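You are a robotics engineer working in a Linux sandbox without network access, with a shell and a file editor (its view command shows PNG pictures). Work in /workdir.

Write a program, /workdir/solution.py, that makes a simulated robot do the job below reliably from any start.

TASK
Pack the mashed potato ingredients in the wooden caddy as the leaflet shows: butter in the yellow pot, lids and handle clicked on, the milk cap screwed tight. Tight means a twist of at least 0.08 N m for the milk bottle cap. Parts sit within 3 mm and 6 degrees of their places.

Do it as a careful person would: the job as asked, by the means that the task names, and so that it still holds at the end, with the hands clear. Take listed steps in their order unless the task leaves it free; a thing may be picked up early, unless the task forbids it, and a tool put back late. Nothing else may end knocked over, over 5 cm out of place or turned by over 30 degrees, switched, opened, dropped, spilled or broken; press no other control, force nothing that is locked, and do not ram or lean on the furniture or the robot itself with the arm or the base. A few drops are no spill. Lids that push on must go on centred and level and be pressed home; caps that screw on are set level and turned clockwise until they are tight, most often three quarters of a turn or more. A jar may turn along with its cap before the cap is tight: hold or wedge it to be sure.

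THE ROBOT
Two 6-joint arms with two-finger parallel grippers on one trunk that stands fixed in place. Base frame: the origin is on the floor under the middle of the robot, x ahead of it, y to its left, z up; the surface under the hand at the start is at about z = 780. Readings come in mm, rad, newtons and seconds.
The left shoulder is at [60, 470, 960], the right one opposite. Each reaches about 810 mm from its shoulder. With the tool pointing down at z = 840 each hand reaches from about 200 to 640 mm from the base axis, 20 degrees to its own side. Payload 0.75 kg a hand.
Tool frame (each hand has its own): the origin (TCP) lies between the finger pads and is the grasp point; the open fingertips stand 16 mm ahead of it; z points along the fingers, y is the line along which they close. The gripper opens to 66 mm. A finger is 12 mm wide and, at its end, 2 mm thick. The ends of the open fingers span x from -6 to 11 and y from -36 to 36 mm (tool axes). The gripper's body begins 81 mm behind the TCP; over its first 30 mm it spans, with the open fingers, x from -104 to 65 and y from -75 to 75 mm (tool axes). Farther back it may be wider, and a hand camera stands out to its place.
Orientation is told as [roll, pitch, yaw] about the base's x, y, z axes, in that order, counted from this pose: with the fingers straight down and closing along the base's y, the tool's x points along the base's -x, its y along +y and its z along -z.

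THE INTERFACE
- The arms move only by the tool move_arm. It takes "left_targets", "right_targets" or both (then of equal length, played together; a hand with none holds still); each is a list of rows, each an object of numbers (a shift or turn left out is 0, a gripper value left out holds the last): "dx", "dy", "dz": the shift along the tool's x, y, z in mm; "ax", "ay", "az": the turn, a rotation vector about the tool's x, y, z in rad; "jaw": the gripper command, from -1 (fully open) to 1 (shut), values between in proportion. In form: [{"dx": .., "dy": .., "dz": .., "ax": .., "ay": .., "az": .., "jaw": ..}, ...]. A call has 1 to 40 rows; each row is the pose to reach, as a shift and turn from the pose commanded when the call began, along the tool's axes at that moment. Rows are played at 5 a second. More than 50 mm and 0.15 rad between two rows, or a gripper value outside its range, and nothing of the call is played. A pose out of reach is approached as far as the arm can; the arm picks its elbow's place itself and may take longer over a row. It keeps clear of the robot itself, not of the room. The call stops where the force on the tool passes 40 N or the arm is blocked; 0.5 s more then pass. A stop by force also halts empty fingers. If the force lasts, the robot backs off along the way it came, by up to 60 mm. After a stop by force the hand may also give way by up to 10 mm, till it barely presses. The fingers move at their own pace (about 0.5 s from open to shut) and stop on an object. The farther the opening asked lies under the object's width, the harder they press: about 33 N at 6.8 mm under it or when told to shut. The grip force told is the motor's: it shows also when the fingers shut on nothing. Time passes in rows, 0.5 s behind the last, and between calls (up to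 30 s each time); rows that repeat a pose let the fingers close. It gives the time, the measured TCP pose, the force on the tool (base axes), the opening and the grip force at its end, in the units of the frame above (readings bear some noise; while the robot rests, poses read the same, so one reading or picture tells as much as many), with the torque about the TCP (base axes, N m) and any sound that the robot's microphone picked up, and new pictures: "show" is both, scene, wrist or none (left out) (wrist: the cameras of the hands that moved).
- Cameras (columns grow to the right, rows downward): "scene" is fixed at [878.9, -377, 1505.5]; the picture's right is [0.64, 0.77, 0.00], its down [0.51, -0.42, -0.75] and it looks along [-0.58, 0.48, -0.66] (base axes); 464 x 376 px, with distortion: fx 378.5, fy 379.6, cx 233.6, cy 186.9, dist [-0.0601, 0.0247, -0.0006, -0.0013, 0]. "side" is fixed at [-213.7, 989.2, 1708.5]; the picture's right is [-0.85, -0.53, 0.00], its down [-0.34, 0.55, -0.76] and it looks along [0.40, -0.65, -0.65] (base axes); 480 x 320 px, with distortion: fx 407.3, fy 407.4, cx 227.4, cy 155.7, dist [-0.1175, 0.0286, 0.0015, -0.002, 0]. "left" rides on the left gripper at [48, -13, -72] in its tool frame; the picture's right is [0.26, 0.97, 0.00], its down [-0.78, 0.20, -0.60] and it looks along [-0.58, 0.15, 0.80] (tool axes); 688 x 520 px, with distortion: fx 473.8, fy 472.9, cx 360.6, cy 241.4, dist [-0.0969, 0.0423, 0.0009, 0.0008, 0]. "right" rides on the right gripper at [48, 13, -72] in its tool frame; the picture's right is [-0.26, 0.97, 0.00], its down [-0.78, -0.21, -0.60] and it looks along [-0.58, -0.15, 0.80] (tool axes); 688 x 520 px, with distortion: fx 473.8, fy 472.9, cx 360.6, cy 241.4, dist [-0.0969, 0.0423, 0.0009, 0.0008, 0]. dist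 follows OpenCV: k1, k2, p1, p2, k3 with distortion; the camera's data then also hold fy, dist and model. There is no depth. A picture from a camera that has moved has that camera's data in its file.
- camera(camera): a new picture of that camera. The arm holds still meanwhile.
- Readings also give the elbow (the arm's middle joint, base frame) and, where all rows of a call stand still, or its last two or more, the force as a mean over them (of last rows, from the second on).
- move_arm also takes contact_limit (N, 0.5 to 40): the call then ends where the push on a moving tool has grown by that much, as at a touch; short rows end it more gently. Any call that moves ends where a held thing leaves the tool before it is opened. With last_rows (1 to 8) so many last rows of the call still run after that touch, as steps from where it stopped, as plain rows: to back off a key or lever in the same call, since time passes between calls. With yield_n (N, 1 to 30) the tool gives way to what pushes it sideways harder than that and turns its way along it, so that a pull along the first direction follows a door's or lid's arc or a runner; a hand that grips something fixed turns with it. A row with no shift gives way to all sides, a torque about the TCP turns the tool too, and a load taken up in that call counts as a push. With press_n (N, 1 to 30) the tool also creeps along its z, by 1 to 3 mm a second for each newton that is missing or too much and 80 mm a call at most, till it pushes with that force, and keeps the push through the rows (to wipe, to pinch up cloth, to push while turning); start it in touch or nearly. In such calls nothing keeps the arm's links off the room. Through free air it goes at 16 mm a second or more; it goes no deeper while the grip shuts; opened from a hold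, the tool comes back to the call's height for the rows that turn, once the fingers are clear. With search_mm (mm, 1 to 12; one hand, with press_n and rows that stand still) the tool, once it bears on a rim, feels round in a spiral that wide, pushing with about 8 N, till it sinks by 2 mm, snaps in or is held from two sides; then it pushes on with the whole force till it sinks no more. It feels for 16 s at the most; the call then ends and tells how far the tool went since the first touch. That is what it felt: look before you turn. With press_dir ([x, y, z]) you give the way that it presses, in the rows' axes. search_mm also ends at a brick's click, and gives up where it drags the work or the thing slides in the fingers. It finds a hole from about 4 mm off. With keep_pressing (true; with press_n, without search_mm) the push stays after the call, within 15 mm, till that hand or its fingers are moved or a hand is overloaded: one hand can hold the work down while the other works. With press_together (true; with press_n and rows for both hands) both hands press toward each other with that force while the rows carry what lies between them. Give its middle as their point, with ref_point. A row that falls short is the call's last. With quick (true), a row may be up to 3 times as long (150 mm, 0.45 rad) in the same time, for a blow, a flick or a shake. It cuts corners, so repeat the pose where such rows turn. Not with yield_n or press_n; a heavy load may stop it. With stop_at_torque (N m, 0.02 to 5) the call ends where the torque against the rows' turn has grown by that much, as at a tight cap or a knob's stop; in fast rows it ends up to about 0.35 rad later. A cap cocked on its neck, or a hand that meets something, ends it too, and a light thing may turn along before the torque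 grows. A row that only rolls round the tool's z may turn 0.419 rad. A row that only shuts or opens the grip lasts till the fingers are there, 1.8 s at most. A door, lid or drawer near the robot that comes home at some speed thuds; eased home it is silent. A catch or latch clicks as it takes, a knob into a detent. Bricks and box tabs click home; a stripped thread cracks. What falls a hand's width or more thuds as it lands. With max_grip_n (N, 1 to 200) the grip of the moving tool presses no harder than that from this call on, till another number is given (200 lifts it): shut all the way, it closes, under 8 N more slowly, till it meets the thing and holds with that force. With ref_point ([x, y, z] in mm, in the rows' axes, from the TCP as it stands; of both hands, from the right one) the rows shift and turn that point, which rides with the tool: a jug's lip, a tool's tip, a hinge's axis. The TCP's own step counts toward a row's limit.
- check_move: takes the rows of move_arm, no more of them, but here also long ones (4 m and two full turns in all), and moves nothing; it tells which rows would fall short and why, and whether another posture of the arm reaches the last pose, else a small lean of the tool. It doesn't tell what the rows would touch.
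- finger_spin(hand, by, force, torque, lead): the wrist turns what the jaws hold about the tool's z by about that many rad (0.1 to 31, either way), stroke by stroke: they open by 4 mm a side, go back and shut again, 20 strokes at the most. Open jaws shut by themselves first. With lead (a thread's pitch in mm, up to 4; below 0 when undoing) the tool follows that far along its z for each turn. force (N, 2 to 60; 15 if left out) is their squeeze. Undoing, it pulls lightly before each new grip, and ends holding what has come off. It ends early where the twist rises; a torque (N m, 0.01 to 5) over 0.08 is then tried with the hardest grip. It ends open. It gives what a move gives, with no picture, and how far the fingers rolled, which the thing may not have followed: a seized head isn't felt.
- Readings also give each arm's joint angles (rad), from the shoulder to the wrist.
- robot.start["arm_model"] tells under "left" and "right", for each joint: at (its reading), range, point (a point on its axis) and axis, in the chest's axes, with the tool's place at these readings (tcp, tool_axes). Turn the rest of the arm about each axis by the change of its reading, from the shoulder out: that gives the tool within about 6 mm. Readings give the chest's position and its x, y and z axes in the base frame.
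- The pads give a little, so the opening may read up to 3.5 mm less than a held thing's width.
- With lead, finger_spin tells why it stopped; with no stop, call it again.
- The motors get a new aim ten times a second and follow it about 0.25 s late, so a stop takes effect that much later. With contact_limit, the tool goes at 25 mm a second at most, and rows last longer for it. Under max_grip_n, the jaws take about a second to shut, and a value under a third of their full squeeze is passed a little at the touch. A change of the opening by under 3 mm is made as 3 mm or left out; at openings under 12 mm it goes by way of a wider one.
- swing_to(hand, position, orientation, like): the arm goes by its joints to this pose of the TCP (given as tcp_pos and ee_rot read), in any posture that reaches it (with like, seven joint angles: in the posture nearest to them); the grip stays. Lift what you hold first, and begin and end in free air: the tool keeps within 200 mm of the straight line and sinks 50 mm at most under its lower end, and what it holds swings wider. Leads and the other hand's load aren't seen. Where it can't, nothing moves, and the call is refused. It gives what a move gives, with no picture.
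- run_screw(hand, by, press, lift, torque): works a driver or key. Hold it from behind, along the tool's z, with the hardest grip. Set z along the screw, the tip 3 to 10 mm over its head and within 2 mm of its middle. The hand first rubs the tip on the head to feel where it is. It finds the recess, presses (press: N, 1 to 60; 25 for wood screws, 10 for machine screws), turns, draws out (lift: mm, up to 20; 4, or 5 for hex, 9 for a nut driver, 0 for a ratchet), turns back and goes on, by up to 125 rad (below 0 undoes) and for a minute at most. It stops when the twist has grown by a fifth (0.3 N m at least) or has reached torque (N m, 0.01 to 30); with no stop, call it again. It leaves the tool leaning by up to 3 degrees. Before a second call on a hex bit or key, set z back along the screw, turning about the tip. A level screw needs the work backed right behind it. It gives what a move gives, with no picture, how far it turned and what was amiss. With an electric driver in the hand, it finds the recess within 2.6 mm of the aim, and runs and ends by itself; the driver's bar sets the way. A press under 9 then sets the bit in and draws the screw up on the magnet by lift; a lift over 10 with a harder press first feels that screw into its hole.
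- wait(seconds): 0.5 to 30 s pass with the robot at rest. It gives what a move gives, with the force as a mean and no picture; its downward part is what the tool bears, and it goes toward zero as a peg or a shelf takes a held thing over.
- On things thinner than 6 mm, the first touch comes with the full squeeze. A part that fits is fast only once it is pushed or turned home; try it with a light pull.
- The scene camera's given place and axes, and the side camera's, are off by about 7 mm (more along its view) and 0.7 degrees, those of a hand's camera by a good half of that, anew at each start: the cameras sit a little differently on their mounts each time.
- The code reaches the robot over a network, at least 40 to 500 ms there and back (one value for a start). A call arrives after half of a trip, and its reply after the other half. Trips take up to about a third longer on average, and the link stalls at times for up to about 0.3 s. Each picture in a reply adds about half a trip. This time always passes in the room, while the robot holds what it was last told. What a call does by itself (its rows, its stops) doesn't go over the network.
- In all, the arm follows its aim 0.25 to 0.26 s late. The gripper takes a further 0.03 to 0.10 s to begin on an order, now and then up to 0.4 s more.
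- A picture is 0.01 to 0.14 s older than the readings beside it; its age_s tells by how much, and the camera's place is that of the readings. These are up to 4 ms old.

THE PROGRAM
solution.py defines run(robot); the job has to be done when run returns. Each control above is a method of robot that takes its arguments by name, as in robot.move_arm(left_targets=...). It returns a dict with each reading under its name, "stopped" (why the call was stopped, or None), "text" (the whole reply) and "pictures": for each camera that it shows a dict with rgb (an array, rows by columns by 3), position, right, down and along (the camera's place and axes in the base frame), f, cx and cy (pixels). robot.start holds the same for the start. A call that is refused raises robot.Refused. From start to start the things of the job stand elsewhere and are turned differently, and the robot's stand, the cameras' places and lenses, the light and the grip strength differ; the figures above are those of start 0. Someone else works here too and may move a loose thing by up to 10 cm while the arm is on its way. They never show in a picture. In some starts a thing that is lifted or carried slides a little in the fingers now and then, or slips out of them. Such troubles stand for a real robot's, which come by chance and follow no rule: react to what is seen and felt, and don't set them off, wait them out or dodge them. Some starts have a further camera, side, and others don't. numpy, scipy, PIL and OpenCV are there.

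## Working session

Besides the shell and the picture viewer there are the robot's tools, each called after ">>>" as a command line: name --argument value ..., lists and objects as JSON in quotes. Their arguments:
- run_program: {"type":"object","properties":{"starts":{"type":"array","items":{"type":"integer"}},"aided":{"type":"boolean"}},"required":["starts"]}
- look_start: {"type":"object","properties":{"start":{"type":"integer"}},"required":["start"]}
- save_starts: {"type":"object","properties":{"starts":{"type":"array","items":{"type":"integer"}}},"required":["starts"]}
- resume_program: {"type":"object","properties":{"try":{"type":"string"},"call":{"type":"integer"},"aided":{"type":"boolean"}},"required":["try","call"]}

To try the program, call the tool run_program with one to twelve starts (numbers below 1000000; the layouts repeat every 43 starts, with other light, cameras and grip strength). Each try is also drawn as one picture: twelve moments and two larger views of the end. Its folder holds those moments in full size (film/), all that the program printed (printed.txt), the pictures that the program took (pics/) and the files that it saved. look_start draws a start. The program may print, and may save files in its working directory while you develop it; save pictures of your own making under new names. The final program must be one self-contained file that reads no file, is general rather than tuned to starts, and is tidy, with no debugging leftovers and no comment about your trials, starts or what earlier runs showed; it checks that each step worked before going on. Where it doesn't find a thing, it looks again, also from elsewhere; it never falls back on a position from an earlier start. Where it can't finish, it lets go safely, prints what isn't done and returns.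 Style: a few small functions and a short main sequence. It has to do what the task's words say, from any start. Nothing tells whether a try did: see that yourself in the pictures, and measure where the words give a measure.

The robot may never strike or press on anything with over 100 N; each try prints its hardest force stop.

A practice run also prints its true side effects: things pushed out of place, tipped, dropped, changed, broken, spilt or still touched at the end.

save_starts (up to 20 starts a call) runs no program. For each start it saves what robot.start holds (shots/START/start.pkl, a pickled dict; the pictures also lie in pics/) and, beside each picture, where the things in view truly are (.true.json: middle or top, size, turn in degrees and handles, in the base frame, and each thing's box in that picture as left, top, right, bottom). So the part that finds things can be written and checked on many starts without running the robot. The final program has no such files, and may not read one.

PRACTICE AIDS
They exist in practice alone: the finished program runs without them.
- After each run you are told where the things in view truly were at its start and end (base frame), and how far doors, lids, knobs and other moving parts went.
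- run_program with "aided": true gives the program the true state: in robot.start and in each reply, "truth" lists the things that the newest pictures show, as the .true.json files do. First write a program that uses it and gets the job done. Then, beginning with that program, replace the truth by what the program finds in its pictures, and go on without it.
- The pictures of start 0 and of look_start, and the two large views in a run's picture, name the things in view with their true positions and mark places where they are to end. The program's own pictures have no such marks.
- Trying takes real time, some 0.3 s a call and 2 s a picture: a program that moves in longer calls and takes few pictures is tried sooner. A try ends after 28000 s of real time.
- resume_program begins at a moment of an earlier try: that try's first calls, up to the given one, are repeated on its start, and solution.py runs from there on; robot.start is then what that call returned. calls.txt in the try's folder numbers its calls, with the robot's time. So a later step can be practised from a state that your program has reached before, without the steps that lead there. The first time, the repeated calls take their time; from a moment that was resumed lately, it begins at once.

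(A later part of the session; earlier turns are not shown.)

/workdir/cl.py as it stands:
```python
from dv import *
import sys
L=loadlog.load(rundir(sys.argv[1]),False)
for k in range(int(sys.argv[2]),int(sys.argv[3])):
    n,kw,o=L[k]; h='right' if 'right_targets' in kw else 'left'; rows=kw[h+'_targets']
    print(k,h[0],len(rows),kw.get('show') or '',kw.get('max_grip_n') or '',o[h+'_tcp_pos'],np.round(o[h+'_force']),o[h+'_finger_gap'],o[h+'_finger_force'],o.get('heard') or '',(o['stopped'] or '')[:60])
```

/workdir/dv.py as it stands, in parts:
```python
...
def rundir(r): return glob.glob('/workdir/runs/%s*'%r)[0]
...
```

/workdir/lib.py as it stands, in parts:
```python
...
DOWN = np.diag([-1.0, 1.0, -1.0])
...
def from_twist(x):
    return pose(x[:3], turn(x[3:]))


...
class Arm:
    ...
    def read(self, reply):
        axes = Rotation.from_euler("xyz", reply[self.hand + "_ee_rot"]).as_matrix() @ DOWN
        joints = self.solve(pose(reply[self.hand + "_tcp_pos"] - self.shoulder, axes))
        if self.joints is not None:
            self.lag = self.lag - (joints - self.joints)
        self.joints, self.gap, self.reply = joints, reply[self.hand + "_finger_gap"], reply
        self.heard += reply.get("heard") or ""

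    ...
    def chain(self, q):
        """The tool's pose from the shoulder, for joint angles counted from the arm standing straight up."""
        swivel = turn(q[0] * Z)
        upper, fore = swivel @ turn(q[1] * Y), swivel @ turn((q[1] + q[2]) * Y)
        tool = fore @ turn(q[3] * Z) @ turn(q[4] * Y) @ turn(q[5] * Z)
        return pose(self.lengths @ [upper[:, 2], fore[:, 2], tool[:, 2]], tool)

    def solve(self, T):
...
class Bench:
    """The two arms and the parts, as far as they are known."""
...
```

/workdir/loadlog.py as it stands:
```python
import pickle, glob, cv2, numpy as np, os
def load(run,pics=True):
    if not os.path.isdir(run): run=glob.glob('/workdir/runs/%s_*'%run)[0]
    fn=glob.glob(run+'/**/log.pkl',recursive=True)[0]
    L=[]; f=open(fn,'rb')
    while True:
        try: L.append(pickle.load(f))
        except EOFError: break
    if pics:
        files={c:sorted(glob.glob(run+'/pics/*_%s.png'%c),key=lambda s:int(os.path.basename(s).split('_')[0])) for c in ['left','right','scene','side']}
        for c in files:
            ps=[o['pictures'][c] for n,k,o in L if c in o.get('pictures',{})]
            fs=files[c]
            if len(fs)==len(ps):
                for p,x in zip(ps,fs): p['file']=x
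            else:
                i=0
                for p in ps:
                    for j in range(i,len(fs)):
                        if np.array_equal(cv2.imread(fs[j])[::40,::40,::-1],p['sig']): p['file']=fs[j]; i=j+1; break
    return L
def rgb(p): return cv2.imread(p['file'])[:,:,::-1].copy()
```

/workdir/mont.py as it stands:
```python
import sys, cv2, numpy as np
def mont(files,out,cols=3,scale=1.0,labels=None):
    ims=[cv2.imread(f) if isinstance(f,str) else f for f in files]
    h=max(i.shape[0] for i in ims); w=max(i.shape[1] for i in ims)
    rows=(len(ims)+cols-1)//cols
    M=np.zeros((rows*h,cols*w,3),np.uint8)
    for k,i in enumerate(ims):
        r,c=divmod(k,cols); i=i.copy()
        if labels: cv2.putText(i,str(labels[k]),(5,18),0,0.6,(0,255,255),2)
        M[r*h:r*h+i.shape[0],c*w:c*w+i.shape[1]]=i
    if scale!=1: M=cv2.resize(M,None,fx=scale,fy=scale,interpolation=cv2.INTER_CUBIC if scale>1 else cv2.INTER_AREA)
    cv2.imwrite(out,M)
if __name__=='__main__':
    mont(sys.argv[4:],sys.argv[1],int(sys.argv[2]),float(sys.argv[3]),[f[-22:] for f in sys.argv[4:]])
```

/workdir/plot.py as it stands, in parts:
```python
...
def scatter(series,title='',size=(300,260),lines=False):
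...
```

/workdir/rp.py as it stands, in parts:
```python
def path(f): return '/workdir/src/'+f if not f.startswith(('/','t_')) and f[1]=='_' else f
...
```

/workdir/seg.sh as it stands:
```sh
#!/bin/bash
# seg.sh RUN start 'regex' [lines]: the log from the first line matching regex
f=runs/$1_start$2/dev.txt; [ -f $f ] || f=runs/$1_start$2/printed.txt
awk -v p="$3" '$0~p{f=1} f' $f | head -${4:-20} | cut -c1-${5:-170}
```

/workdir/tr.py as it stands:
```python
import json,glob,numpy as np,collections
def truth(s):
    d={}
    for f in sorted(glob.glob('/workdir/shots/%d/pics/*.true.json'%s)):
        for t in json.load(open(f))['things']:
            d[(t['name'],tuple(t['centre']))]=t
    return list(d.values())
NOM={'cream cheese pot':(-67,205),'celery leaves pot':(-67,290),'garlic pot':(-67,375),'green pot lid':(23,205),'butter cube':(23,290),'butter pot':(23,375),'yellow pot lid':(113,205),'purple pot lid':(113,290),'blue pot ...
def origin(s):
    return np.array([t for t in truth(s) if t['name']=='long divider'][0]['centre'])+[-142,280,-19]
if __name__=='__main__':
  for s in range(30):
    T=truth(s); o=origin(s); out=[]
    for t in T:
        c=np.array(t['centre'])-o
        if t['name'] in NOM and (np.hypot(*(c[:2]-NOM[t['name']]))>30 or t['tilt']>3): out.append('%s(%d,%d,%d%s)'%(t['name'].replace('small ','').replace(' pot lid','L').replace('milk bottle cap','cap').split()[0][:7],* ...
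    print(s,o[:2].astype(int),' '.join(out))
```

```bash
cd /workdir; ./seg.sh 040 13 '^yellow pot' 130 | cut -c1-200
```

```text
yellow pot left True cost 2.97 tilt 50 t689 call 214
    spot yellow pot q0.83 n153 [1.2 2.4 -0.8 -0.5 0.2 0.0]
    grip [-0.3 0.2 -0.4 0.3 -0.1 0.2] F [0.1 -0.6 -0.9] gap 48.7 
    track caddy q0.86 n86 [-1.6 -2.2 0.7 0.2 0.1 0.3]
    held yellow pot q0.74 n136 [-1.5 0.9 0.3 1.1 1.7 -0.1]
    at 46 [-0.1 0.7 45.7 -0.1 -0.1 -0.0] F [-0.2 1.0 -1.5] gap 48.7 
    at 2 [0.3 -0.1 1.5 -0.1 -0.2 -0.0] F [-2.5 3.3 -1.2] gap 48.7 
    track caddy q0.80 n248 [0.1 -0.3 -0.1 0.2 -0.3 0.4]
    spot yellow pot q0.74 n120 [0.9 -0.3 0.1 -0.3 -0.1 0.0]
    off yellow pot [1.2 -0.5 0.1]
    TRUE yellow pot [38.0 0.7 6.0 62.0] tilt 0
green pot left True cost 1.35 tilt 40 t772 call 246
    spot green pot q0.84 n157 [-0.3 0.2 -0.7 -0.0 0.2 0.0]
    grip [-0.5 0.7 -0.2 -0.3 0.1 0.1] F [0.6 0.9 -1.2] gap 48.7 
    track caddy q0.80 n174 [0.4 -0.0 0.1 -0.1 0.3 -0.3]
    held green pot q0.74 n137 [-0.2 0.2 0.3 -0.3 -0.3 0.0]
    at 46 [-1.5 0.4 47.3 0.1 0.4 -0.0] F [3.3 -4.1 -0.7] gap 48.7 
    at 2 [-0.5 0.3 0.5 0.1 0.2 0.0] F [-2.3 4.3 -0.5] gap 48.7 
    track caddy q0.80 n313 [0.0 -0.7 -0.1 -0.1 -0.2 0.0]
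    spot green pot q0.77 n141 [-0.4 0.9 0.4 0.1 0.3 -0.0]
    off green pot [-0.9 1.2 0.4]
    TRUE green pot [-38.0 1.3 6.0 62.0] tilt 0
blue pot left True cost 1.06 tilt 35 t833 call 274
    spot blue pot q0.78 n161 [0.1 1.3 -0.8 0.2 0.3 0.0]
    grip [-0.4 1.1 -0.1 -0.3 -0.1 0.3] F [1.0 0.4 -0.5] gap 44.8 
    track caddy q0.78 n165 [0.5 -0.7 0.1 0.1 -0.0 0.0]
    held blue pot q0.66 n129 [3.9 -3.2 -1.4 -0.1 -1.2 0.1]
    held blue pot q0.73 n130 [6.7 -4.4 -2.3 -0.8 -1.2 0.0]
    at 46 [1.6 -0.9 45.9 -0.2 -0.3 -0.0] F [3.4 -3.1 -1.3] gap 44.8 
    at 2 [-0.1 -0.3 3.4 -0.1 -0.0 0.0] F [-1.9 0.5 -1.0] gap 44.8 
    track caddy q0.80 n177 [0.6 -0.0 -0.8 0.2 -0.1 0.1]
    spot blue pot q0.74 n143 [-4.1 2.5 -1.4 -0.5 -0.0 -0.0]
    off blue pot [-4.2 2.1 -1.4]
    TRUE blue pot [29.8 79.0 6.0 62.0] tilt 0
    track caddy q0.78 n186 [0.0 0.0 0.4 -0.2 0.0 -0.3]
    spot blue pot q0.62 n145 [-1.3 2.0 1.4 0.0 0.1 0.0]
    grip [0.6 0.6 0.4 -0.1 0.1 0.2] F [-0.2 -1.8 0.1] gap 44.2 
    at 2 [-0.3 -0.2 2.9 -0.0 0.1 -0.0] F [2.7 2.9 -0.4] gap 44.2 
    track caddy q0.86 n83 [0.1 0.0 0.3 0.0 0.1 0.3]
    spot blue pot q0.65 n145 [-0.7 1.1 -3.2 0.1 -0.2 -0.0]
    off blue pot [-1.0 0.9 -0.2]
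    TRUE blue pot [33.6 73.9 6.0 62.0] tilt 0
purple pot left True cost 0.49 tilt 25 t926 call 313
    spot purple pot q0.87 n178 [0.1 0.7 -1.0 -0.2 0.1 0.1]
    grip [0.5 -0.3 1.1 0.0 0.2 0.1] F [-0.4 0.5 -0.7] gap 48.7 
    track caddy q0.82 n195 [-0.5 -0.2 -0.1 0.0 -0.0 -0.3]
    held purple pot q0.76 n152 [-0.6 0.2 0.5 0.0 0.3 -0.0]
    at 46 [0.7 -0.2 44.0 0.3 0.1 -0.0] F [1.2 -2.1 -0.2] gap 48.7 
    at 2 [-0.3 -0.1 1.6 0.0 0.2 -0.0] F [-3.2 4.3 -2.5] gap 48.7 
    track caddy q0.81 n295 [0.1 0.3 -0.1 0.1 -0.0 0.1]
    spot purple pot q0.80 n161 [0.1 -0.1 0.9 0.1 0.2 -0.0]
    off purple pot [-0.3 -0.2 0.9]
    TRUE purple pot [-37.5 73.4 6.0 62.0] tilt 0
butter left False cost 0.04 tilt 5 t977 call 333
    spot butter q0.92 n57 [1.6 -0.1 -0.7 -0.1 0.1 1.8]
    grip [0.2 0.9 -0.1 -0.4 0.1 0.1] F [-3.1 2.1 -0.1] gap 23.8 
    at 8 [0.8 0.6 8.9 0.0 -0.1 -0.0] F [-2.3 2.4 -0.9] gap 23.8 
    at 0 [1.0 -0.3 0.3 0.0 -0.1 -0.0] F [2.7 -2.7 -0.6] gap 23.8 
butter right True cost 0.78 tilt 20 t1025 call 353
    spot butter q0.78 n74 [-1.4 1.2 -0.1 0.0 0.1 0.5]
    grip [-1.9 0.3 -1.0 0.0 -0.3 0.1] F [1.4 3.8 0.0] gap 23.5 
    track caddy q0.74 n246 [0.1 -0.5 0.4 -0.3 0.3 -0.1]
    held butter q0.88 n51 [2.1 1.3 -0.7 -0.8 1.1 -0.0]
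    spot yellow pot q0.80 n116 [-0.1 0.2 0.5 0.1 -0.1 0.0]
    at 46 [-0.7 0.0 45.0 -0.0 0.1 -0.0] F [0.2 -0.5 -0.4] gap 23.5 
    at 16 [-0.2 -0.7 16.9 -0.1 0.2 0.0] F [1.2 1.5 -0.1] gap 23.5 
    track caddy q0.88 n127 [0.3 0.5 -0.1 -0.1 -0.1 -0.0]
    spot butter q0.92 n25 [-0.5 1.4 0.2 0.0 -0.0 -5.4]
    off butter [0.4 0.4 0.8]
    TRUE butter [39.1 1.6 22.0 47.0] tilt 0
yellow lid left False cost 0.97 tilt 30 t1086 call 377
    spot yellow lid q0.76 n78 [-0.8 0.4 0.8 -0.2 -0.4 -0.0]
    grip [-1.2 -0.3 -0.4 0.1 -0.1 0.0] F [-1.3 0.1 0.2] gap 54.6 
    at 8 [-1.8 0.0 6.6 -0.0 0.2 -0.0] F [0.2 -1.5 -0.7] gap 54.6 
    at 0 [1.1 -2.4 1.1 -0.4 -0.3 -0.0] F [0.9 -2.7 0.4] gap 54.6 
yellow lid right True cost 0.98 tilt 25 t1138 call 394
    spot yellow lid q0.77 n77 [1.6 -1.7 0.9 0.1 -0.2 0.0]
    grip [-0.8 0.6 -1.1 -0.0 -0.0 -0.3] F [0.2 -0.7 -0.6] gap 55.2 
    track caddy q0.79 n190 [-0.5 0.0 0.4 0.4 -0.1 0.3]
    held yellow lid q0.81 n74 [-0.5 -0.3 0.2 0.6 -0.6 -0.0]
    spot yellow pot q0.74 n43 [0.9 1.1 -0.1 0.0 -0.0 -0.0]
    at 11 [-1.1 0.4 12.0 0.1 0.2 -0.0] F [-3.5 -2.2 -0.8] gap 55.2 
    at 0 [2.0 2.1 7.5 0.6 -0.7 -0.0] F [2.1 0.1 3.9] gap 55.2 
    press 8 
    press 14 
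    press 19 snap
    at 2 [-0.2 0.3 0.1 0.0 0.0 0.0] F [0.6 1.0 1.6] gap 55.2 
    track caddy q0.81 n148 [0.4 0.0 -0.5 -0.1 0.1 -0.0]
    spot yellow lid q0.73 n77 [-0.9 -0.6 1.4 0.2 -0.0 0.0]
    off yellow lid [-1.1 -0.3 1.9]
    TRUE yellow lid [37.1 1.7 54.0 67.0] tilt 0
green lid left True cost 1.31 tilt 40 t1216 call 428
    spot green lid q0.68 n79 [0.0 2.9 0.6 -0.5 -0.1 -0.0]
    grip [0.1 -0.9 0.8 0.1 -0.4 0.1] F [0.2 -1.8 -0.1] gap 54.9 
    track caddy q0.78 n217 [-0.6 0.9 -0.2 -0.2 0.0 -0.0]
    held green lid q0.76 n71 [0.4 -0.7 -0.1 -1.2 -0.8 -0.0]
    spot green pot q0.81 n60 [1.2 -0.9 -0.4 0.1 0.1 -0.0]
    at 11 [-0.2 0.5 10.6 0.2 -0.3 0.0] F [-0.2 0.3 -1.0] gap 54.9 
    at 0 [-0.4 -1.4 3.3 -0.2 -0.2 0.0] F [-2.9 3.8 -0.1] gap 54.9 
    press 8 
    press 14 
    press 19 
    press 20 
    press 26 
    press 31 
Trying again: the green lid does not snap home
    track caddy q0.74 n614 [1.2 -5.7 -0.1 0.2 0.2 0.5]
green lid right True cost 0.17 tilt 0 t1312 call 471
    spot green lid q0.21 n75 [-1.3 -3.6 -0.0 0.0 0.0 -0.0]
Trying again: the green lid is not where it was, or out of reach
    track caddy q0.74 n645 [0.3 0.2 0.3 0.1 -0.0 -0.1]
    seek green lid 0.19 [-26.2 -52.0 6.1 0.2]
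    seek green lid 0.32 [54.7 -74.3 5.9 0.3]
    seek green lid 0.17 [2.9 -46.6 5.9 0.1]
Trying again: the green lid is not to be seen
    track caddy q0.72 n634 [-0.4 0.0 -0.3 0.0 0.1 0.0]
    seek green lid 0.19 [-25.4 -52.0 6.0 0.1]
    seek green lid 0.38 [53.3 -67.3 5.9 0.1]
    seek green lid 0.16 [-1.0 36.7 5.8 0.2]
Trying again: the green lid is not to be seen
    track caddy q0.71 n647 [0.2 -0.4 0.4 -0.1 -0.1 -0.0]
    seek green lid 0.19 [-25.8 -51.8 6.0 0.1]
    seek green lid 0.37 [55.2 -66.7 6.9 0.2]
    seek green lid 0.18 [2.1 -47.8 6.2 0.2]
Trying again: the green lid is not to be seen
    track caddy q0.73 n636 [0.1 0.6 -0.4 0.1 0.0 -0.0]
    seek green lid 0.17 [-25.3 -51.8 6.0 0.1]
    seek green lid 0.32 [54.4 -76.0 6.2 0.1]
    seek green lid 0.17 [-0.5 36.7 6.0 0.1]
Trying again: the green lid is not to be seen
```

```bash
cd /workdir; python3 cl.py 040_start13 436 472; cat s2.py; cat dv.py | head -80
```

```text
436 l 7   [545.4, 112.0, 812.9] [-2.  1. -1.] 65.5 0.1  
437 l 4   [543.0, 111.3, 812.6] [ 4. -2.  0.] 65.5 0.0  
438 l 3  200 [543.0, 111.4, 812.6] [ 0. -2. -0.] 54.9 33.1  
439 l 9   [541.9, 112.3, 830.0] [ 1. -0. -1.] 54.9 33.5  
440 l 20   [473.1, -96.1, 891.2] [-4.  4. -1.] 54.9 33.0  
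441 l 10   [398.9, -146.7, 915.5] [-3.  4. -1.] 54.9 33.2  
442 l 1 wrist  [398.9, -146.8, 915.7] [ 0.  2. -1.] 54.9 32.8  
443 l 10   [472.7, -96.6, 893.1] [-2.  3. -1.] 54.9 33.0  
444 l 7   [472.8, -96.7, 878.1] [-0.  0. -1.] 54.9 33.3  
445 l 8   [472.8, -98.4, 870.8] [-3.  4. -0.] 54.9 32.4  
446 l 7   [472.7, -99.5, 869.4] [-1.  1. 14.] 54.9 32.7  
447 l 2   [473.2, -99.4, 870.2] [1. 1. 0.] 54.9 33.5  
448 l 7   [473.9, -100.6, 869.3] [-1.  2. 22.] 54.9 32.6  
449 l 3   [474.0, -100.3, 870.1] [ 0. -1.  3.] 54.9 33.0  
450 l 7   [474.2, -100.8, 869.3] [-5.  6. 23.] 54.9 33.3  
451 l 3   [474.7, -102.0, 870.2] [ 2. -2.  0.] 54.9 33.4  
452 l 3   [474.4, -101.5, 870.1] [-5.  5. -0.] 63.0 0.1  
453 l 9   [465.8, -87.9, 876.9] [-0.  1. -1.] 63.0 0.0  
454 l 3   [465.6, -87.6, 877.1] [-0.  1. -2.] 65.8 0.1  
455 l 3   [467.9, -86.6, 879.4] [-2.  4. -0.] 6.2 0.0  
456 l 6   [472.0, -95.1, 896.9] [-0. -1. -0.] 6.2 0.0  
457 l 4   [471.0, -93.0, 886.8] [ 4. -5. -0.] 6.2 0.0  
458 l 4   [470.7, -93.3, 889.0] [-2.  4. -1.] 6.2 0.0  
459 l 9   [471.4, -95.9, 883.9] [-2.  2. -0.] 6.2 0.0  
460 l 7   [471.3, -95.6, 880.3] [-1.  1. 28.] 6.2 0.1  
461 l 3   [471.4, -95.6, 882.8] [-2.  2.  1.] 6.2 0.1  
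462 l 7   [470.8, -95.1, 880.3] [-1.  2. 34.] 6.2 0.0  
463 l 4   [471.9, -97.5, 887.8] [-4.  6.  1.] 6.2 0.0  
464 l 7   [471.8, -96.7, 880.2] [-3.  4. 38.] 6.2 0.2  
465 l 4   [472.8, -98.3, 885.9] [-4.  6. -2.] 6.2 0.1  
466 l 7   [473.0, -97.8, 881.8] [-2.  1.  6.] 6.2 0.0  stopped in row 7 (left hand): the force on the tool passed i
467 l 7   [469.1, -93.0, 888.7] [ 4. -6. -1.] 6.2 0.1  
468 l 3   [468.2, -93.0, 890.6] [ 2. -2. -1.] 66.1 0.1  
469 l 3   [468.3, -93.0, 891.0] [ 1. -2. -2.] 66.1 0.2  
470 l 13   [389.2, 3.4, 997.5] [-2.  2. -2.] 66.1 0.1  
471 l 1 wrist  [389.2, 3.3, 997.7] [-1.  2. -2.] 66.1 0.1  
"""s2.py RUN call [call..]: overlays for the views taken at (or just after) these calls; or RUN name:label"""
from dv import *
import sys
d=rundir(sys.argv[1]); out,_=pickle.load(open(d+'/views.pkl','rb')); L=loadlog.load(d); K={p.name:p for p in kit()}
def view(o):
    p=L[o['call']][2]['pictures'][o['hand']]; p['rgb']=loadlog.rgb(p); v=View(p,o['mount'],o['gap']); v.pose=o['pose']; return v
sel=[]
for a in sys.argv[2:]:
    if a.lstrip('-').isdigit(): sel.append(out[int(a)] if int(a)<0 else [o for o in out if o['call']>=int(a)][0])
    else: sel+=[o for o in out if any(n==a for n,T in o['items'])]
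ims=[]; sc=2 if len(sel)==1 else 1
for o in sel[:9]:
    items=[(K[n].shape,T,(255,0,255) if n!='caddy' else (0,255,0)) for n,T in o['items']]
    ims.append(draw(view(o),items,sc,r=9 if sc==2 else 12)[::-1,::-1].copy())
mont(ims,'v/a.png',min(len(ims),2 if len(ims)<5 else 3),1 if len(ims)<5 else .67,[o['call'] for o in sel])
print(len(sel))
import pickle, glob, numpy as np, cv2
from lib import *
import loadlog
from mont import mont
np.set_printoptions(suppress=True,precision=2,linewidth=170)
def rundir(r): return glob.glob('/workdir/runs/%s*'%r)[0]
def draw(v,items,sc=2,im=None,hide=True,bodies=(),r=11):
    if im is None: im=cv2.resize((255*(v.rgb[:,:,::-1]/255.)**0.75).astype(np.uint8),None,fx=sc,fy=sc,interpolation=cv2.INTER_CUBIC)
    for it in items:
        shape,T=it[:2]; col=it[2] if len(it)>2 else (0,255,0)
        E=shape.edges(apply(inverse(T),v.pose[:3,3])); P=apply(T,E[:,:3])
        P=P[v.sees(P,[(shape,T)]+list(bodies))] if hide else P[v.frames(apply(inverse(v.pose),P))]
        for u in (v.pixels(apply(inverse(v.pose),P))+.5)*sc-.5:
            cv2.circle(im,tuple((u*16).round().astype(int)),r,col,-1,cv2.LINE_AA,4)
    return im
def crop(v,im,p,half,sc=2):
    u=((v.pixels(apply(inverse(v.pose),np.array([p],float)))[0]+.5)*sc).astype(int)
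    im=cv2.copyMakeBorder(im,*[half+2000]*4,cv2.BORDER_CONSTANT)
    u=np.clip(u,-1990,3000)+2000
    return im[u[1]:u[1]+2*half,u[0]:u[0]+2*half]
def ray(v,uv):
    K=np.array([[v.focal[0],0,v.centre[0]],[0,v.focal[1],v.centre[1]],[0,0,1]])
    x=cv2.undistortPoints(np.array(uv,float).reshape(1,1,2),K,v.lens)[0,0]
    return v.pose[:3,3],v.pose[:3,:3]@unit(np.array([*x,1]))
def onplane(v,uv,axis,val):
    o,d=ray(v,uv); return o+d*(val-o[axis])/d[axis]
def tri(obs):
    A=0;b=0
    for v,uv in obs:
        o,d=ray(v,uv); M=np.eye(3)-np.outer(d,d); A=A+M; b=b+M@o
    return np.linalg.solve(A,b)
def views(r):
    d=rundir(r); out,_=pickle.load(open(d+'/views.pkl','rb')); L=loadlog.load(d); V=[]
    for o in out:
        p=L[o['call']][2]['pictures'][o['hand']]; p['rgb']=loadlog.rgb(p); v=View(p,o['mount'],o['gap']); v.pose=o['pose']; v.info=o; v.file=p['file']; V.append(v)
    return V
def ortho(v,T,xr,yr,sc=4,step=10,gam=0.6):
    """rectify the picture on the plane z=0 of frame T, with a labelled grid"""
    xs=np.arange(xr[0],xr[1],1/sc); ys=np.arange(yr[1],yr[0],-1/sc)
    G=np.stack([*np.meshgrid(xs,ys),np.zeros((len(ys),len(xs)))],-1)
    uv=v.pixels(apply(inverse(v.pose)@T,G)).astype(np.float32)
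    im=(255*(cv2.remap(v.rgb[:,:,::-1].copy(),uv,None,cv2.INTER_CUBIC)/255.)**gam).astype(np.uint8); o=im.copy()
    for x in range(int(np.ceil(xr[0]/step))*step,xr[1],step):
        u=int((x-xr[0])*sc); cv2.line(o,(u,0),(u,len(ys)),(255,255,0),1)
    for y in range(int(np.ceil(yr[0]/step))*step,yr[1],step):
        u=int((yr[1]-y)*sc); cv2.line(o,(0,u),(len(xs),u),(255,255,0),1)
    im=cv2.addWeighted(im,.75,o,.25,0)
    for x in range(int(np.ceil(xr[0]/step))*step,xr[1],step): cv2.putText(im,str(x),(int((x-xr[0])*sc)-10,len(ys)-4),0,.38,(0,255,255),1)
    for y in range(int(np.ceil(yr[0]/step))*step,yr[1],step): cv2.putText(im,str(y),(1,int((yr[1]-y)*sc)+4),0,.38,(0,255,255),1)
    return im
def stack(v,p,half,sc):
    """crop around a world point, upright, returns image and mapping"""
    u=v.pixels(apply(inverse(v.pose),np.array([p],float)))[0]
    return u
def zoom(v,p,half,sc,items=(),gam=0.8):
    im=cv2.resize((255*(v.rgb[:,:,::-1]/255.)**gam).astype(np.uint8),None,fx=sc,fy=sc,interpolation=cv2.INTER_CUBIC)
    if items: im=draw(v,items,sc,im,r=14)
    return crop(v,im,p,half,sc)[::-1,::-1].copy()
def pfit(make,p,insts,widths=(4,3,2,1.5,1,1),verbose=True,dof=(0,1)):
    """make(p)->Shape; insts: list of [T,views,bodies]; fits p and the poses' dof"""
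    keys=list(p); p=dict(p); p0=dict(p)
    for w in widths:
        n=len(keys); N=n+len(dof)*len(insts); H=np.eye(N)*0.05; g=np.zeros(N); sh=make(p); alt=[make({**p,k:p[k]+.01}) for k in keys]; ms=[]
        for i,(T,vs,bodies) in enumerate(insts):
            for v in vs:
                eye=apply(inverse(T),v.pose[:3,3]); E=sh.edges(eye); seen=v.sees(apply(T,E[:,:3]),[(sh,T)]+bodies)
                if seen.sum()<5: continue
                own=inverse(v.pose)@T; uv,nr=v.outline(own,E[seen]); off,st=v.steps(uv,nr,int(2+1.8*w))
                mer=np.minimum(st/.1,1)**2*np.exp(-.5*(off/w)**2); k=np.arange(len(uv)),mer.argmax(1); r=off[k]; m=mer[k]; ms.append(m)
                J=np.zeros((len(uv),N))
                for j,s2 in enumerate(alt):
                    E2=s2.edges(eye)
                    if len(E2)==len(E): J[:,j]=((v.pixels(apply(own,E2[seen,:3]))-uv)*nr).sum(1)*100
                for j,d in enumerate(dof):
                    e=1e-2 if d<3 else 1e-4
                    J[:,n+i*len(dof)+j]=((v.pixels(apply(own@from_twist(np.eye(6)[d]*e),E[seen,:3]))-uv)*nr).sum(1)/e
                Wt=J.T*m/(w*w+2*r*r); H+=Wt@J; g+=Wt@r
        x=np.linalg.solve(H+np.eye(N)*.3,g)
        for j,k in enumerate(keys): p[k]+=x[j]
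        for i,it in enumerate(insts):
```

```bash
cd /workdir; python3 s2.py 040_start13 442 471 474 478
```

```text
4
```

View /workdir/v/a.png

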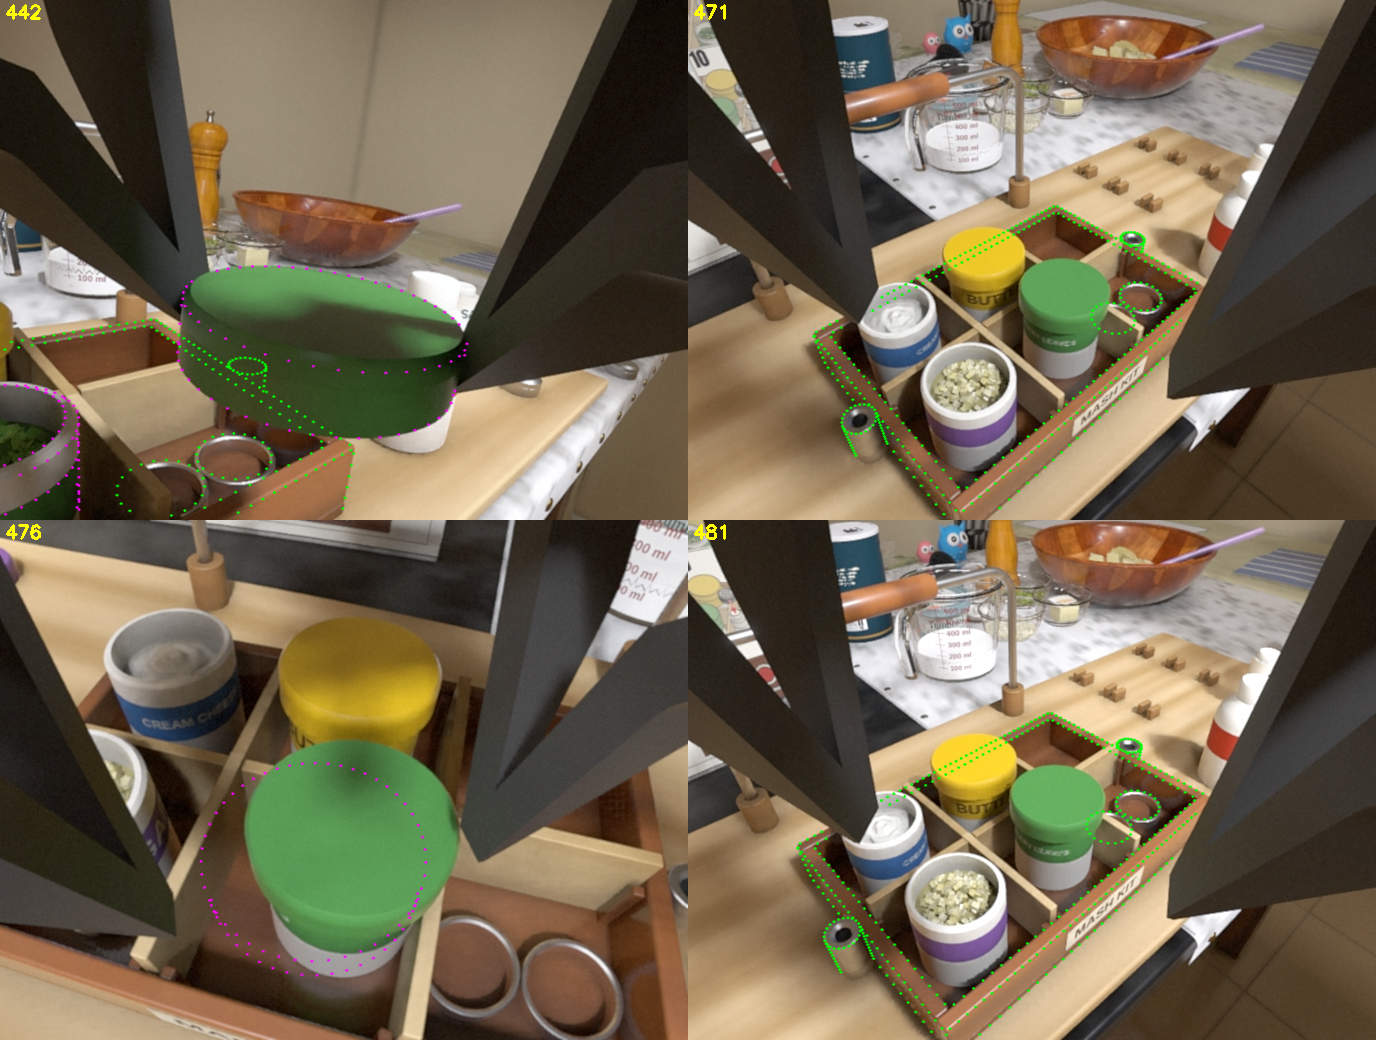

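```bash
cd /workdir; cat > sn.py <<'E'
from dv import *
import sys
for r in sys.argv[1:]:
    L=loadlog.load(rundir(r),False)
    print('==',r)
    for k,(n,kw,o) in enumerate(L):
        if n=='note' or not kw: continue
        h='right' if 'right_targets' in kw else 'left'
        if o.get('heard') and 'snap' in o['heard']:
            prev=[ (int(L[j][2][h+'_force'][2]), L[j][2][h+'_tcp_pos'][2]) for j in range(k-6,k+1)]
            print(k,h[0],'gap',o[h+'_finger_gap'],'tilt %.0f'%np.degrees(np.arccos(-(Rotation.from_euler('xyz',o[h+'_ee_rot']).as_matrix()@DOWN)[2,2])),o['heard'],prev)
E
python3 sn.py 040_start13 040_start0 040_start9 040_start3 040_start16 040_start18 040_start20 040_start25
python3 - <<'E'
import sys; sys.path.insert(0,'/workdir')
from dv import *
L=loadlog.load(rundir('040_start13'),False)
for k in (442,471,476):
    for t in L[k][2].get('truth',[]):
        if 'celery' in t['name'] or 'butter pot' in t['name'] or 'green' in t['name'] or 'yellow' in t['name']: print(k,t['name'],t['centre'],t['foot_top_z'],t['tilt'])
E
```

```text
== 040_start13
422 r gap 55.2 tilt 26 snap [(0, 878.9), (3, 874.5), (11, 867.7), (0, 868.2), (22, 866.8), (4, 867.8), (26, 865.8)]
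== 040_start0
446 l gap 55.5 tilt 5 snap [(-1, 879.9), (0, 879.8), (0, 879.5), (0, 868.8), (15, 867.8), (2, 868.3), (19, 866.8)]
472 l gap 55.0 tilt 3 snap [(0, 876.3), (0, 867.5), (10, 866.9), (2, 867.2), (18, 866.5), (1, 867.1), (20, 865.5)]
516 l gap 55.5 tilt 5 snap [(0, 876.6), (0, 876.6), (-1, 876.8), (5, 866.5), (15, 865.9), (5, 866.4), (22, 865.0)]
537 l gap 54.8 tilt 4 snap [(0, 889.4), (0, 889.4), (0, 878.3), (2, 869.2), (11, 868.7), (3, 869.0), (20, 867.6)]
767 r gap 27.2 tilt 2 snap [(0, 886.8), (-1, 887.3), (-2, 884.0), (0, 872.7), (15, 871.8), (0, 874.8), (23, 870.7)]
809 r gap 6.0 tilt 2 snap [(0, 895.8), (0, 900.7), (0, 898.3), (0, 887.0), (26, 884.5), (2, 884.8), (33, 883.5)]
874 l gap 18.5 tilt 8 snap [(1, 949.4), (1, 949.4), (0, 949.4), (0, 949.5), (16, 948.9), (3, 949.2), (24, 947.8)]
== 040_start9
404 l gap 54.6 tilt 24 snap [(-1, 886.9), (-1, 889.2), (1, 876.8), (3, 870.7), (15, 869.6), (0, 870.9), (23, 868.3)]
432 l gap 55.3 tilt 9 snap [(0, 878.6), (2, 867.5), (15, 866.3), (0, 867.2), (19, 865.9), (4, 866.9), (26, 864.7)]
460 l gap 55.2 tilt 16 snap [(0, 877.4), (-1, 878.0), (0, 877.6), (0, 869.9), (12, 867.9), (-1, 869.6), (16, 867.1)]
497 l gap 55.3 tilt 10 snap [(-1, 889.1), (-1, 889.4), (-1, 876.3), (4, 865.3), (14, 864.9), (-1, 865.5), (18, 864.5)]
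749 r gap 4.9 tilt 20 snap [(0, 890.1), (0, 890.2), (0, 890.1), (0, 902.3), (0, 899.2), (0, 885.3), (23, 883.6)]
800 r gap 27.5 tilt 15 snap [(-1, 878.7), (-1, 879.6), (-1, 881.0), (0, 877.2), (10, 872.5), (2, 872.9), (20, 871.5)]
937 l gap 1.9 tilt 56 snap [(0, 947.8), (0, 967.1), (0, 967.4), (0, 967.0), (0, 974.9), (1, 968.4), (24, 965.4)]
== 040_start3
528 l gap 55.2 tilt 38 snap [(0, 875.0), (0, 876.0), (-2, 871.7), (0, 865.9), (12, 862.5), (2, 863.1), (17, 861.8)]
558 l gap 55.2 tilt 29 snap [(0, 893.8), (-1, 877.5), (-1, 874.0), (1, 865.3), (13, 865.0), (2, 865.3), (21, 863.8)]
586 l gap 55.2 tilt 24 snap [(0, 906.9), (0, 880.6), (0, 872.4), (-1, 869.8), (0, 869.2), (5, 863.7), (17, 862.6)]
636 l gap 55.2 tilt 19 snap [(0, 873.5), (-1, 873.6), (0, 874.1), (0, 867.1), (10, 865.3), (-1, 865.6), (21, 864.1)]
1075 r gap 27.2 tilt 1 snap [(0, 898.8), (0, 884.0), (-1, 883.9), (0, 877.1), (12, 872.5), (0, 872.8), (19, 871.2)]
1111 r gap 5.6 tilt 10 snap [(0, 873.3), (0, 893.8), (-1, 894.0), (0, 894.3), (-1, 898.5), (0, 885.2), (24, 883.3)]
== 040_start16
351 l gap 55.4 tilt 31 snap [(0, 873.9), (0, 863.4), (13, 862.5), (0, 862.7), (20, 862.9), (0, 863.1), (22, 862.5)]
372 l gap 54.8 tilt 14 snap [(0, 828.5), (-1, 886.1), (0, 886.3), (0, 880.5), (1, 877.5), (3, 867.3), (18, 865.0)]
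398 l gap 55.4 tilt 19 snap [(0, 874.6), (-1, 872.5), (0, 872.9), (-1, 866.3), (12, 865.6), (1, 865.8), (21, 864.6)]
447 l gap 55.1 tilt 7 snap [(-1, 875.6), (1, 866.6), (15, 865.8), (1, 865.9), (21, 865.6), (1, 865.9), (26, 864.7)]
605 r gap 27.5 tilt 1 snap [(0, 900.6), (0, 882.9), (0, 874.3), (11, 874.0), (1, 874.1), (22, 873.5), (1, 872.7)]
624 r gap 27.3 tilt 1 snap [(1, 808.6), (0, 829.8), (0, 891.3), (0, 891.3), (-1, 881.5), (4, 871.7), (14, 870.7)]
679 r gap 18.6 tilt 44 snap [(0, 947.9), (0, 948.0), (0, 948.0), (0, 947.9), (0, 947.9), (0, 948.0), (12, 945.9)]
== 040_start18
383 l gap 54.9 tilt 10 snap [(0, 870.1), (0, 881.3), (0, 886.0), (-1, 874.8), (11, 867.5), (3, 868.2), (22, 866.5)]
408 l gap 54.8 tilt 3 snap [(0, 885.3), (-1, 879.6), (0, 882.6), (1, 873.2), (-1, 875.1), (3, 866.5), (11, 865.0)]
433 l gap 54.6 tilt 2 snap [(0, 874.4), (7, 867.2), (13, 866.7), (0, 867.5), (19, 866.7), (1, 867.3), (25, 865.4)]
459 l gap 54.6 tilt 2 snap [(-1, 892.5), (-1, 875.9), (0, 876.3), (0, 873.7), (-1, 873.5), (0, 866.9), (11, 864.2)]
747 r gap 5.6 tilt 11 snap [(0, 898.7), (-1, 899.6), (-1, 898.8), (0, 904.0), (0, 901.7), (4, 888.5), (28, 886.1)]
792 r gap 27.4 tilt 8 snap [(0, 882.9), (0, 888.5), (-1, 886.3), (0, 877.7), (10, 877.2), (1, 877.7), (22, 876.0)]
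875 l gap 2.3 tilt 46 snap [(0, 970.0), (0, 970.6), (0, 981.1), (4, 971.3), (23, 970.0), (2, 971.5), (31, 968.8)]
== 040_start20
406 l gap 55.4 tilt 7 snap [(-1, 885.6), (0, 876.4), (0, 874.6), (0, 865.0), (14, 863.8), (4, 864.5), (20, 862.8)]
427 l gap 55.4 tilt 1 snap [(-1, 885.5), (0, 909.1), (0, 909.1), (0, 885.4), (0, 875.7), (2, 864.7), (16, 863.1)]
452 l gap 55.4 tilt 1 snap [(0, 908.8), (0, 883.0), (-1, 873.8), (3, 865.8), (19, 865.3), (4, 865.7), (21, 864.5)]
472 l gap 55.0 tilt 1 snap [(0, 885.4), (0, 885.4), (0, 873.7), (6, 865.2), (17, 864.8), (1, 865.2), (23, 863.5)]
635 r gap 27.4 tilt 3 snap [(0, 896.3), (0, 881.1), (0, 880.2), (5, 871.3), (13, 870.9), (2, 871.3), (22, 869.4)]
694 r gap 27.4 tilt 9 snap [(0, 882.9), (0, 882.6), (-1, 882.9), (2, 874.7), (15, 873.2), (7, 873.8), (22, 872.1)]
758 l gap 18.6 tilt 22 snap [(-1, 948.6), (-1, 948.7), (12, 947.7), (-1, 948.0), (16, 947.6), (2, 947.9), (24, 946.8)]
== 040_start25
426 l gap 54.6 tilt 15 snap [(-2, 897.1), (0, 880.2), (0, 879.5), (0, 872.1), (14, 870.3), (5, 871.5), (16, 869.0)]
446 l gap 54.6 tilt 2 snap [(-1, 830.3), (0, 892.3), (0, 892.4), (-2, 881.8), (-1, 879.7), (7, 869.1), (18, 867.8)]
472 l gap 54.6 tilt 3 snap [(-1, 879.5), (2, 869.1), (18, 868.2), (-1, 870.8), (17, 867.9), (2, 868.7), (22, 867.2)]
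509 l gap 54.7 tilt 2 snap [(0, 891.0), (0, 891.1), (-1, 877.6), (3, 866.7), (15, 865.8), (4, 866.7), (20, 865.0)]
735 r gap 27.4 tilt 9 snap [(0, 880.4), (0, 880.9), (0, 881.5), (0, 872.2), (16, 871.7), (4, 872.0), (20, 870.5)]
762 r gap 27.5 tilt 6 snap [(-2, 879.4), (-1, 885.6), (0, 885.0), (0, 873.9), (17, 872.8), (5, 873.2), (19, 871.9)]
834 l gap 18.6 tilt 47 snap [(0, 950.3), (0, 950.4), (12, 948.8), (0, 949.3), (18, 948.5), (0, 949.6), (23, 947.2)]
442 celery leaves pot [475.0, -98.0, 826.0] [798.0, 854.0] 0
442 butter pot [550.0, -95.0, 826.0] [798.0, 854.0] 0
442 green pot lid [404.0, -149.0, 899.0] [892.0, 907.0] 1
442 yellow pot lid [550.0, -95.0, 853.0] [846.0, 859.0] 0
471 celery leaves pot [488.0, -114.0, 826.0] [798.0, 854.0] 0
471 butter pot [551.0, -98.0, 826.0] [798.0, 854.0] 0
471 green pot lid [488.0, -114.0, 854.0] [847.0, 860.0] 0
471 yellow pot lid [551.0, -98.0, 853.0] [846.0, 859.0] 0
476 celery leaves pot [488.0, -114.0, 826.0] [798.0, 854.0] 0
476 butter pot [551.0, -98.0, 826.0] [798.0, 854.0] 0
476 green pot lid [488.0, -114.0, 854.0] [847.0, 860.0] 0
476 yellow pot lid [551.0, -98.0, 853.0] [846.0, 859.0] 0
```

```bash
cd /workdir; cat sl.py; cat loadlog.py; ls runs/040_start13 | head -30
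```

```text
from dv import *
import sys
def moves(r):
    L=loadlog.load(rundir(r),False)
    st=pickle.load(open(sorted(glob.glob(rundir(r)+'/ck_*'))[0],'rb'))
    class R: start=st['start']; Refused=Exception
    b=Bench(R); A={a.hand:a for a in b.arms}; prev={}; out=[]
    for k in range(1,len(L)):
        n,kw,o=L[k]; h='right' if 'right_targets' in kw else 'left'; a=A[h]; rows=kw[h+'_targets']
        a.read(L[k-1][2]); q0=a.joints; a.read(o); q1=a.joints
        if 'dx' not in rows[0]: continue
        Q=[a.solve(a.chain(q0)@from_twist([r[x] for x in('dx','dy','dz','ax','ay','az')])) for r in rows[-4:]]
        ok=len(rows)>=4 and not o['stopped'] and np.abs(Q[-2]-Q[-3]).max()<1e-4 and np.abs(Q[-1]-Q[-2]).max()>1e-4
        way=(Q[-2]-Q[-1])/SLACK if ok else np.zeros(6)
        if ok and h in prev: out.append(dict(k=k,h=h,q0=q0,goal=Q[-1],q=q1,way=way,pway=prev[h],n=len(rows),F=np.linalg.norm(o[h+'_force']),r=np.hypot(*a.chain(q1)[:2,3]),dt=o['time']-L[k-1][2]['time']))
        prev[h]=way
    return out
if __name__=='__main__':
  for s in (0,3,9,13,16,18,20,25):
    M=moves('040_start%d'%s)
    for h in('left','right'):
        txt='%2d %s '%(s,h[0])
        for j in (0,1,2,4):
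            S=[m for m in M if m['h']==h and abs(m['way'][j])>.9 and abs(m['pway'][j])>.9 and m['n']<16 and m['F']<8]
            e=np.array([(m['q']-m['goal'])[j]*np.sign(m['way'][j])*1000 for m in S]); rev=np.array([m['way'][j]*m['pway'][j]<0 for m in S]); r=np.array([m['r'] for m in S])
            txt+='| j%d same %.1f±%.1f rev %.1f±%.1f '%(j+1,np.median(e[~rev]),e[~rev].std(),np.median(e[rev]),e[rev].std())
            if j==1: txt+='near %.1f far %.1f '%(np.median(e[rev&(r<500)]) if (rev&(r<500)).any() else 99,np.median(e[rev&(r>570)]) if (rev&(r>570)).any() else 99)
        print(txt)
import pickle, glob, cv2, numpy as np, os
def load(run,pics=True):
    if not os.path.isdir(run): run=glob.glob('/workdir/runs/%s_*'%run)[0]
    fn=glob.glob(run+'/**/log.pkl',recursive=True)[0]
    L=[]; f=open(fn,'rb')
    while True:
        try: L.append(pickle.load(f))
        except EOFError: break
    if pics:
        files={c:sorted(glob.glob(run+'/pics/*_%s.png'%c),key=lambda s:int(os.path.basename(s).split('_')[0])) for c in ['left','right','scene','side']}
        for c in files:
            ps=[o['pictures'][c] for n,k,o in L if c in o.get('pictures',{})]
            fs=files[c]
            if len(fs)==len(ps):
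                for p,x in zip(ps,fs): p['file']=x
            else:
                i=0
                for p in ps:
                    for j in range(i,len(fs)):
                        if np.array_equal(cv2.imread(fs[j])[::40,::40,::-1],p['sig']): p['file']=fs[j]; i=j+1; break
    return L
def rgb(p): return cv2.imread(p['file'])[:,:,::-1].copy()
calls.txt
ck_blue_pot_274.pkl
ck_butter_333.pkl
ck_green_lid_428.pkl
ck_green_pot_246.pkl
ck_left_short_divider_112.pkl
ck_long_divider_64.pkl
ck_purple_pot_313.pkl
ck_right_short_divider_164.pkl
ck_yellow_lid_377.pkl
ck_yellow_pot_214.pkl
film
film.png
log.pkl
pics
printed.txt
solution.py
views.pkl
```

```bash
cd /workdir; cat > sl2.py <<'E'
from dv import *
import sys
def moves(r):
    L=loadlog.load(rundir(r),False)
    st=pickle.load(open(sorted(glob.glob(rundir(r)+'/ck_*'))[0],'rb'))
    class R: start=st['start']; Refused=Exception
    b=Bench(R); A={a.hand:a for a in b.arms}; out=[]
    C={h:A[h].chain(A[h].joints) for h in A}; seg={h:0 for h in A}
    for k in range(1,len(L)):
        n,kw,o=L[k]; h='right' if 'right_targets' in kw else 'left'; a=A[h]; rows=kw[h+'_targets']
        a.read(L[k-1][2]); q0=a.joints; a.read(o); q1=a.joints
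        if 'dx' not in rows[0]: continue
        c0=a.solve(C[h]); P=[C[h]@from_twist([r[x] for x in('dx','dy','dz','ax','ay','az')]) for r in rows]
        Q=np.array([a.solve(T) for T in P]); C[h]=P[-1]
        ok=len(rows)>=4 and not o['stopped'] and np.abs(Q[-2]-Q[-3]).max()<1e-4 and np.abs(Q[-1]-Q[-2]).max()>1e-4
        out.append(dict(k=k,h=h,q0=q0,c0=c0,Q=Q,q=q1,ok=ok,seg=seg[h],F=np.array(o[h+'_force']),t=o['time'],t0=L[k-1][2]['time'],gap=o[h+'_finger_gap'],r=np.hypot(*a.chain(q1)[:2,3]),z=a.chain(q1)[2,3]))
        if o['stopped']: C[h]=a.chain(q1); seg[h]+=1
    return out
if __name__=='__main__':
    pickle.dump({s:moves('040_start%d'%s) for s in (0,3,9,13,16,18,20,25)},open('sl2.pkl','wb'))
E
python3 sl2.py; cat plot.py | head -30; python3 -c "import matplotlib; print(matplotlib.__version__)"
```

```text
import numpy as np, cv2
def scatter(series,title='',size=(300,260),lines=False):
    W,H=size; im=np.full((H,W,3),255,np.uint8)
    X=np.concatenate([np.ravel(s[0]) for s in series]); Y=np.concatenate([np.ravel(s[1]) for s in series])
    x0,x1,y0,y1=X.min(),X.max(),Y.min(),Y.max(); x0,x1=x0-(x1-x0)*.03-1e-9,x1+(x1-x0)*.03; y0,y1=y0-(y1-y0)*.05-1e-9,y1+(y1-y0)*.08
    def ticks(a,b):
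        s=10**np.floor(np.log10((b-a)/3)); s*=5 if (b-a)/s>18 else 2 if (b-a)/s>8 else 1
        return np.arange(np.ceil(a/s),b/s)*s
    px=lambda x:(np.asarray(x)-x0)/(x1-x0)*(W-1); py=lambda y:(y1-np.asarray(y))/(y1-y0)*(H-1)
    for t in ticks(x0,x1): cv2.line(im,(int(px(t)),0),(int(px(t)),H),(150,)*3 if abs(t)<1e-9 else (225,)*3); cv2.putText(im,'%g'%round(t,4),(int(px(t))-8,H-4),0,.35,(0,0,0))
    for t in ticks(y0,y1): cv2.line(im,(0,int(py(t))),(W,int(py(t))),(150,)*3 if abs(t)<1e-9 else (225,)*3); cv2.putText(im,'%g'%round(t,4),(2,int(py(t))+3),0,.35,(0,0,0))
    for s,c in zip(series,[(200,0,0),(0,0,230),(0,150,0),(200,0,200),(0,160,200),(0,0,0)]):
        P=np.c_[px(s[0]),py(s[1])].astype(np.int32)
        for p in P: cv2.circle(im,tuple(map(int,p)),1,c,-1)
        if lines: cv2.polylines(im,[P],False,c,1,cv2.LINE_AA)
    cv2.putText(im,title,(40,12),0,.45,(0,0,0)); cv2.rectangle(im,(0,0),(W-1,H-1),(0,0,0)); return imTraceback (most recent call last):
  File "<string>", line 1, in <module>
    import matplotlib; print(matplotlib.__version__)
    ^^^^^^^^^^^^^^^^^
ModuleNotFoundError: No module named 'matplotlib'
```

```bash
cd /workdir; cat > sl3.py <<'E'
import pickle,numpy as np,cv2
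from plot import scatter
D=pickle.load(open('sl2.pkl','rb'))
rows=[]
for s,h in ((13,'left'),(0,'right'),(3,'right')):
    M=[m for m in D[s] if m['h']==h and m['ok'] and abs(m['F'][2])<5 and m['seg']==0]
    o=np.array([(m['Q'][-1]-m['q'])*1000 for m in M]); k=np.array([m['k'] for m in M]); q=np.array([m['q'] for m in M]); w=np.array([np.sign(np.round((m['Q'][-2]-m['Q'][-1])*1000,1)) for m in M]); r=np.array([m['r'] for m in M])
    ims=[]
    for j in (1,2):
        ims.append(scatter([(k[w[:,j]>0],o[w[:,j]>0,j]),(k[w[:,j]<0],o[w[:,j]<0,j])],'%d %s j%d vs call'%(s,h,j+1),(400,260)))
        ims.append(scatter([(r[w[:,j]>0],o[w[:,j]>0,j]),(r[w[:,j]<0],o[w[:,j]<0,j])],'j%d vs r'%(j+1),(300,260)))
    rows.append(np.hstack(ims))
cv2.imwrite('v/a.png',np.vstack(rows))
E
python3 sl3.py
```

```text
(no output)
```

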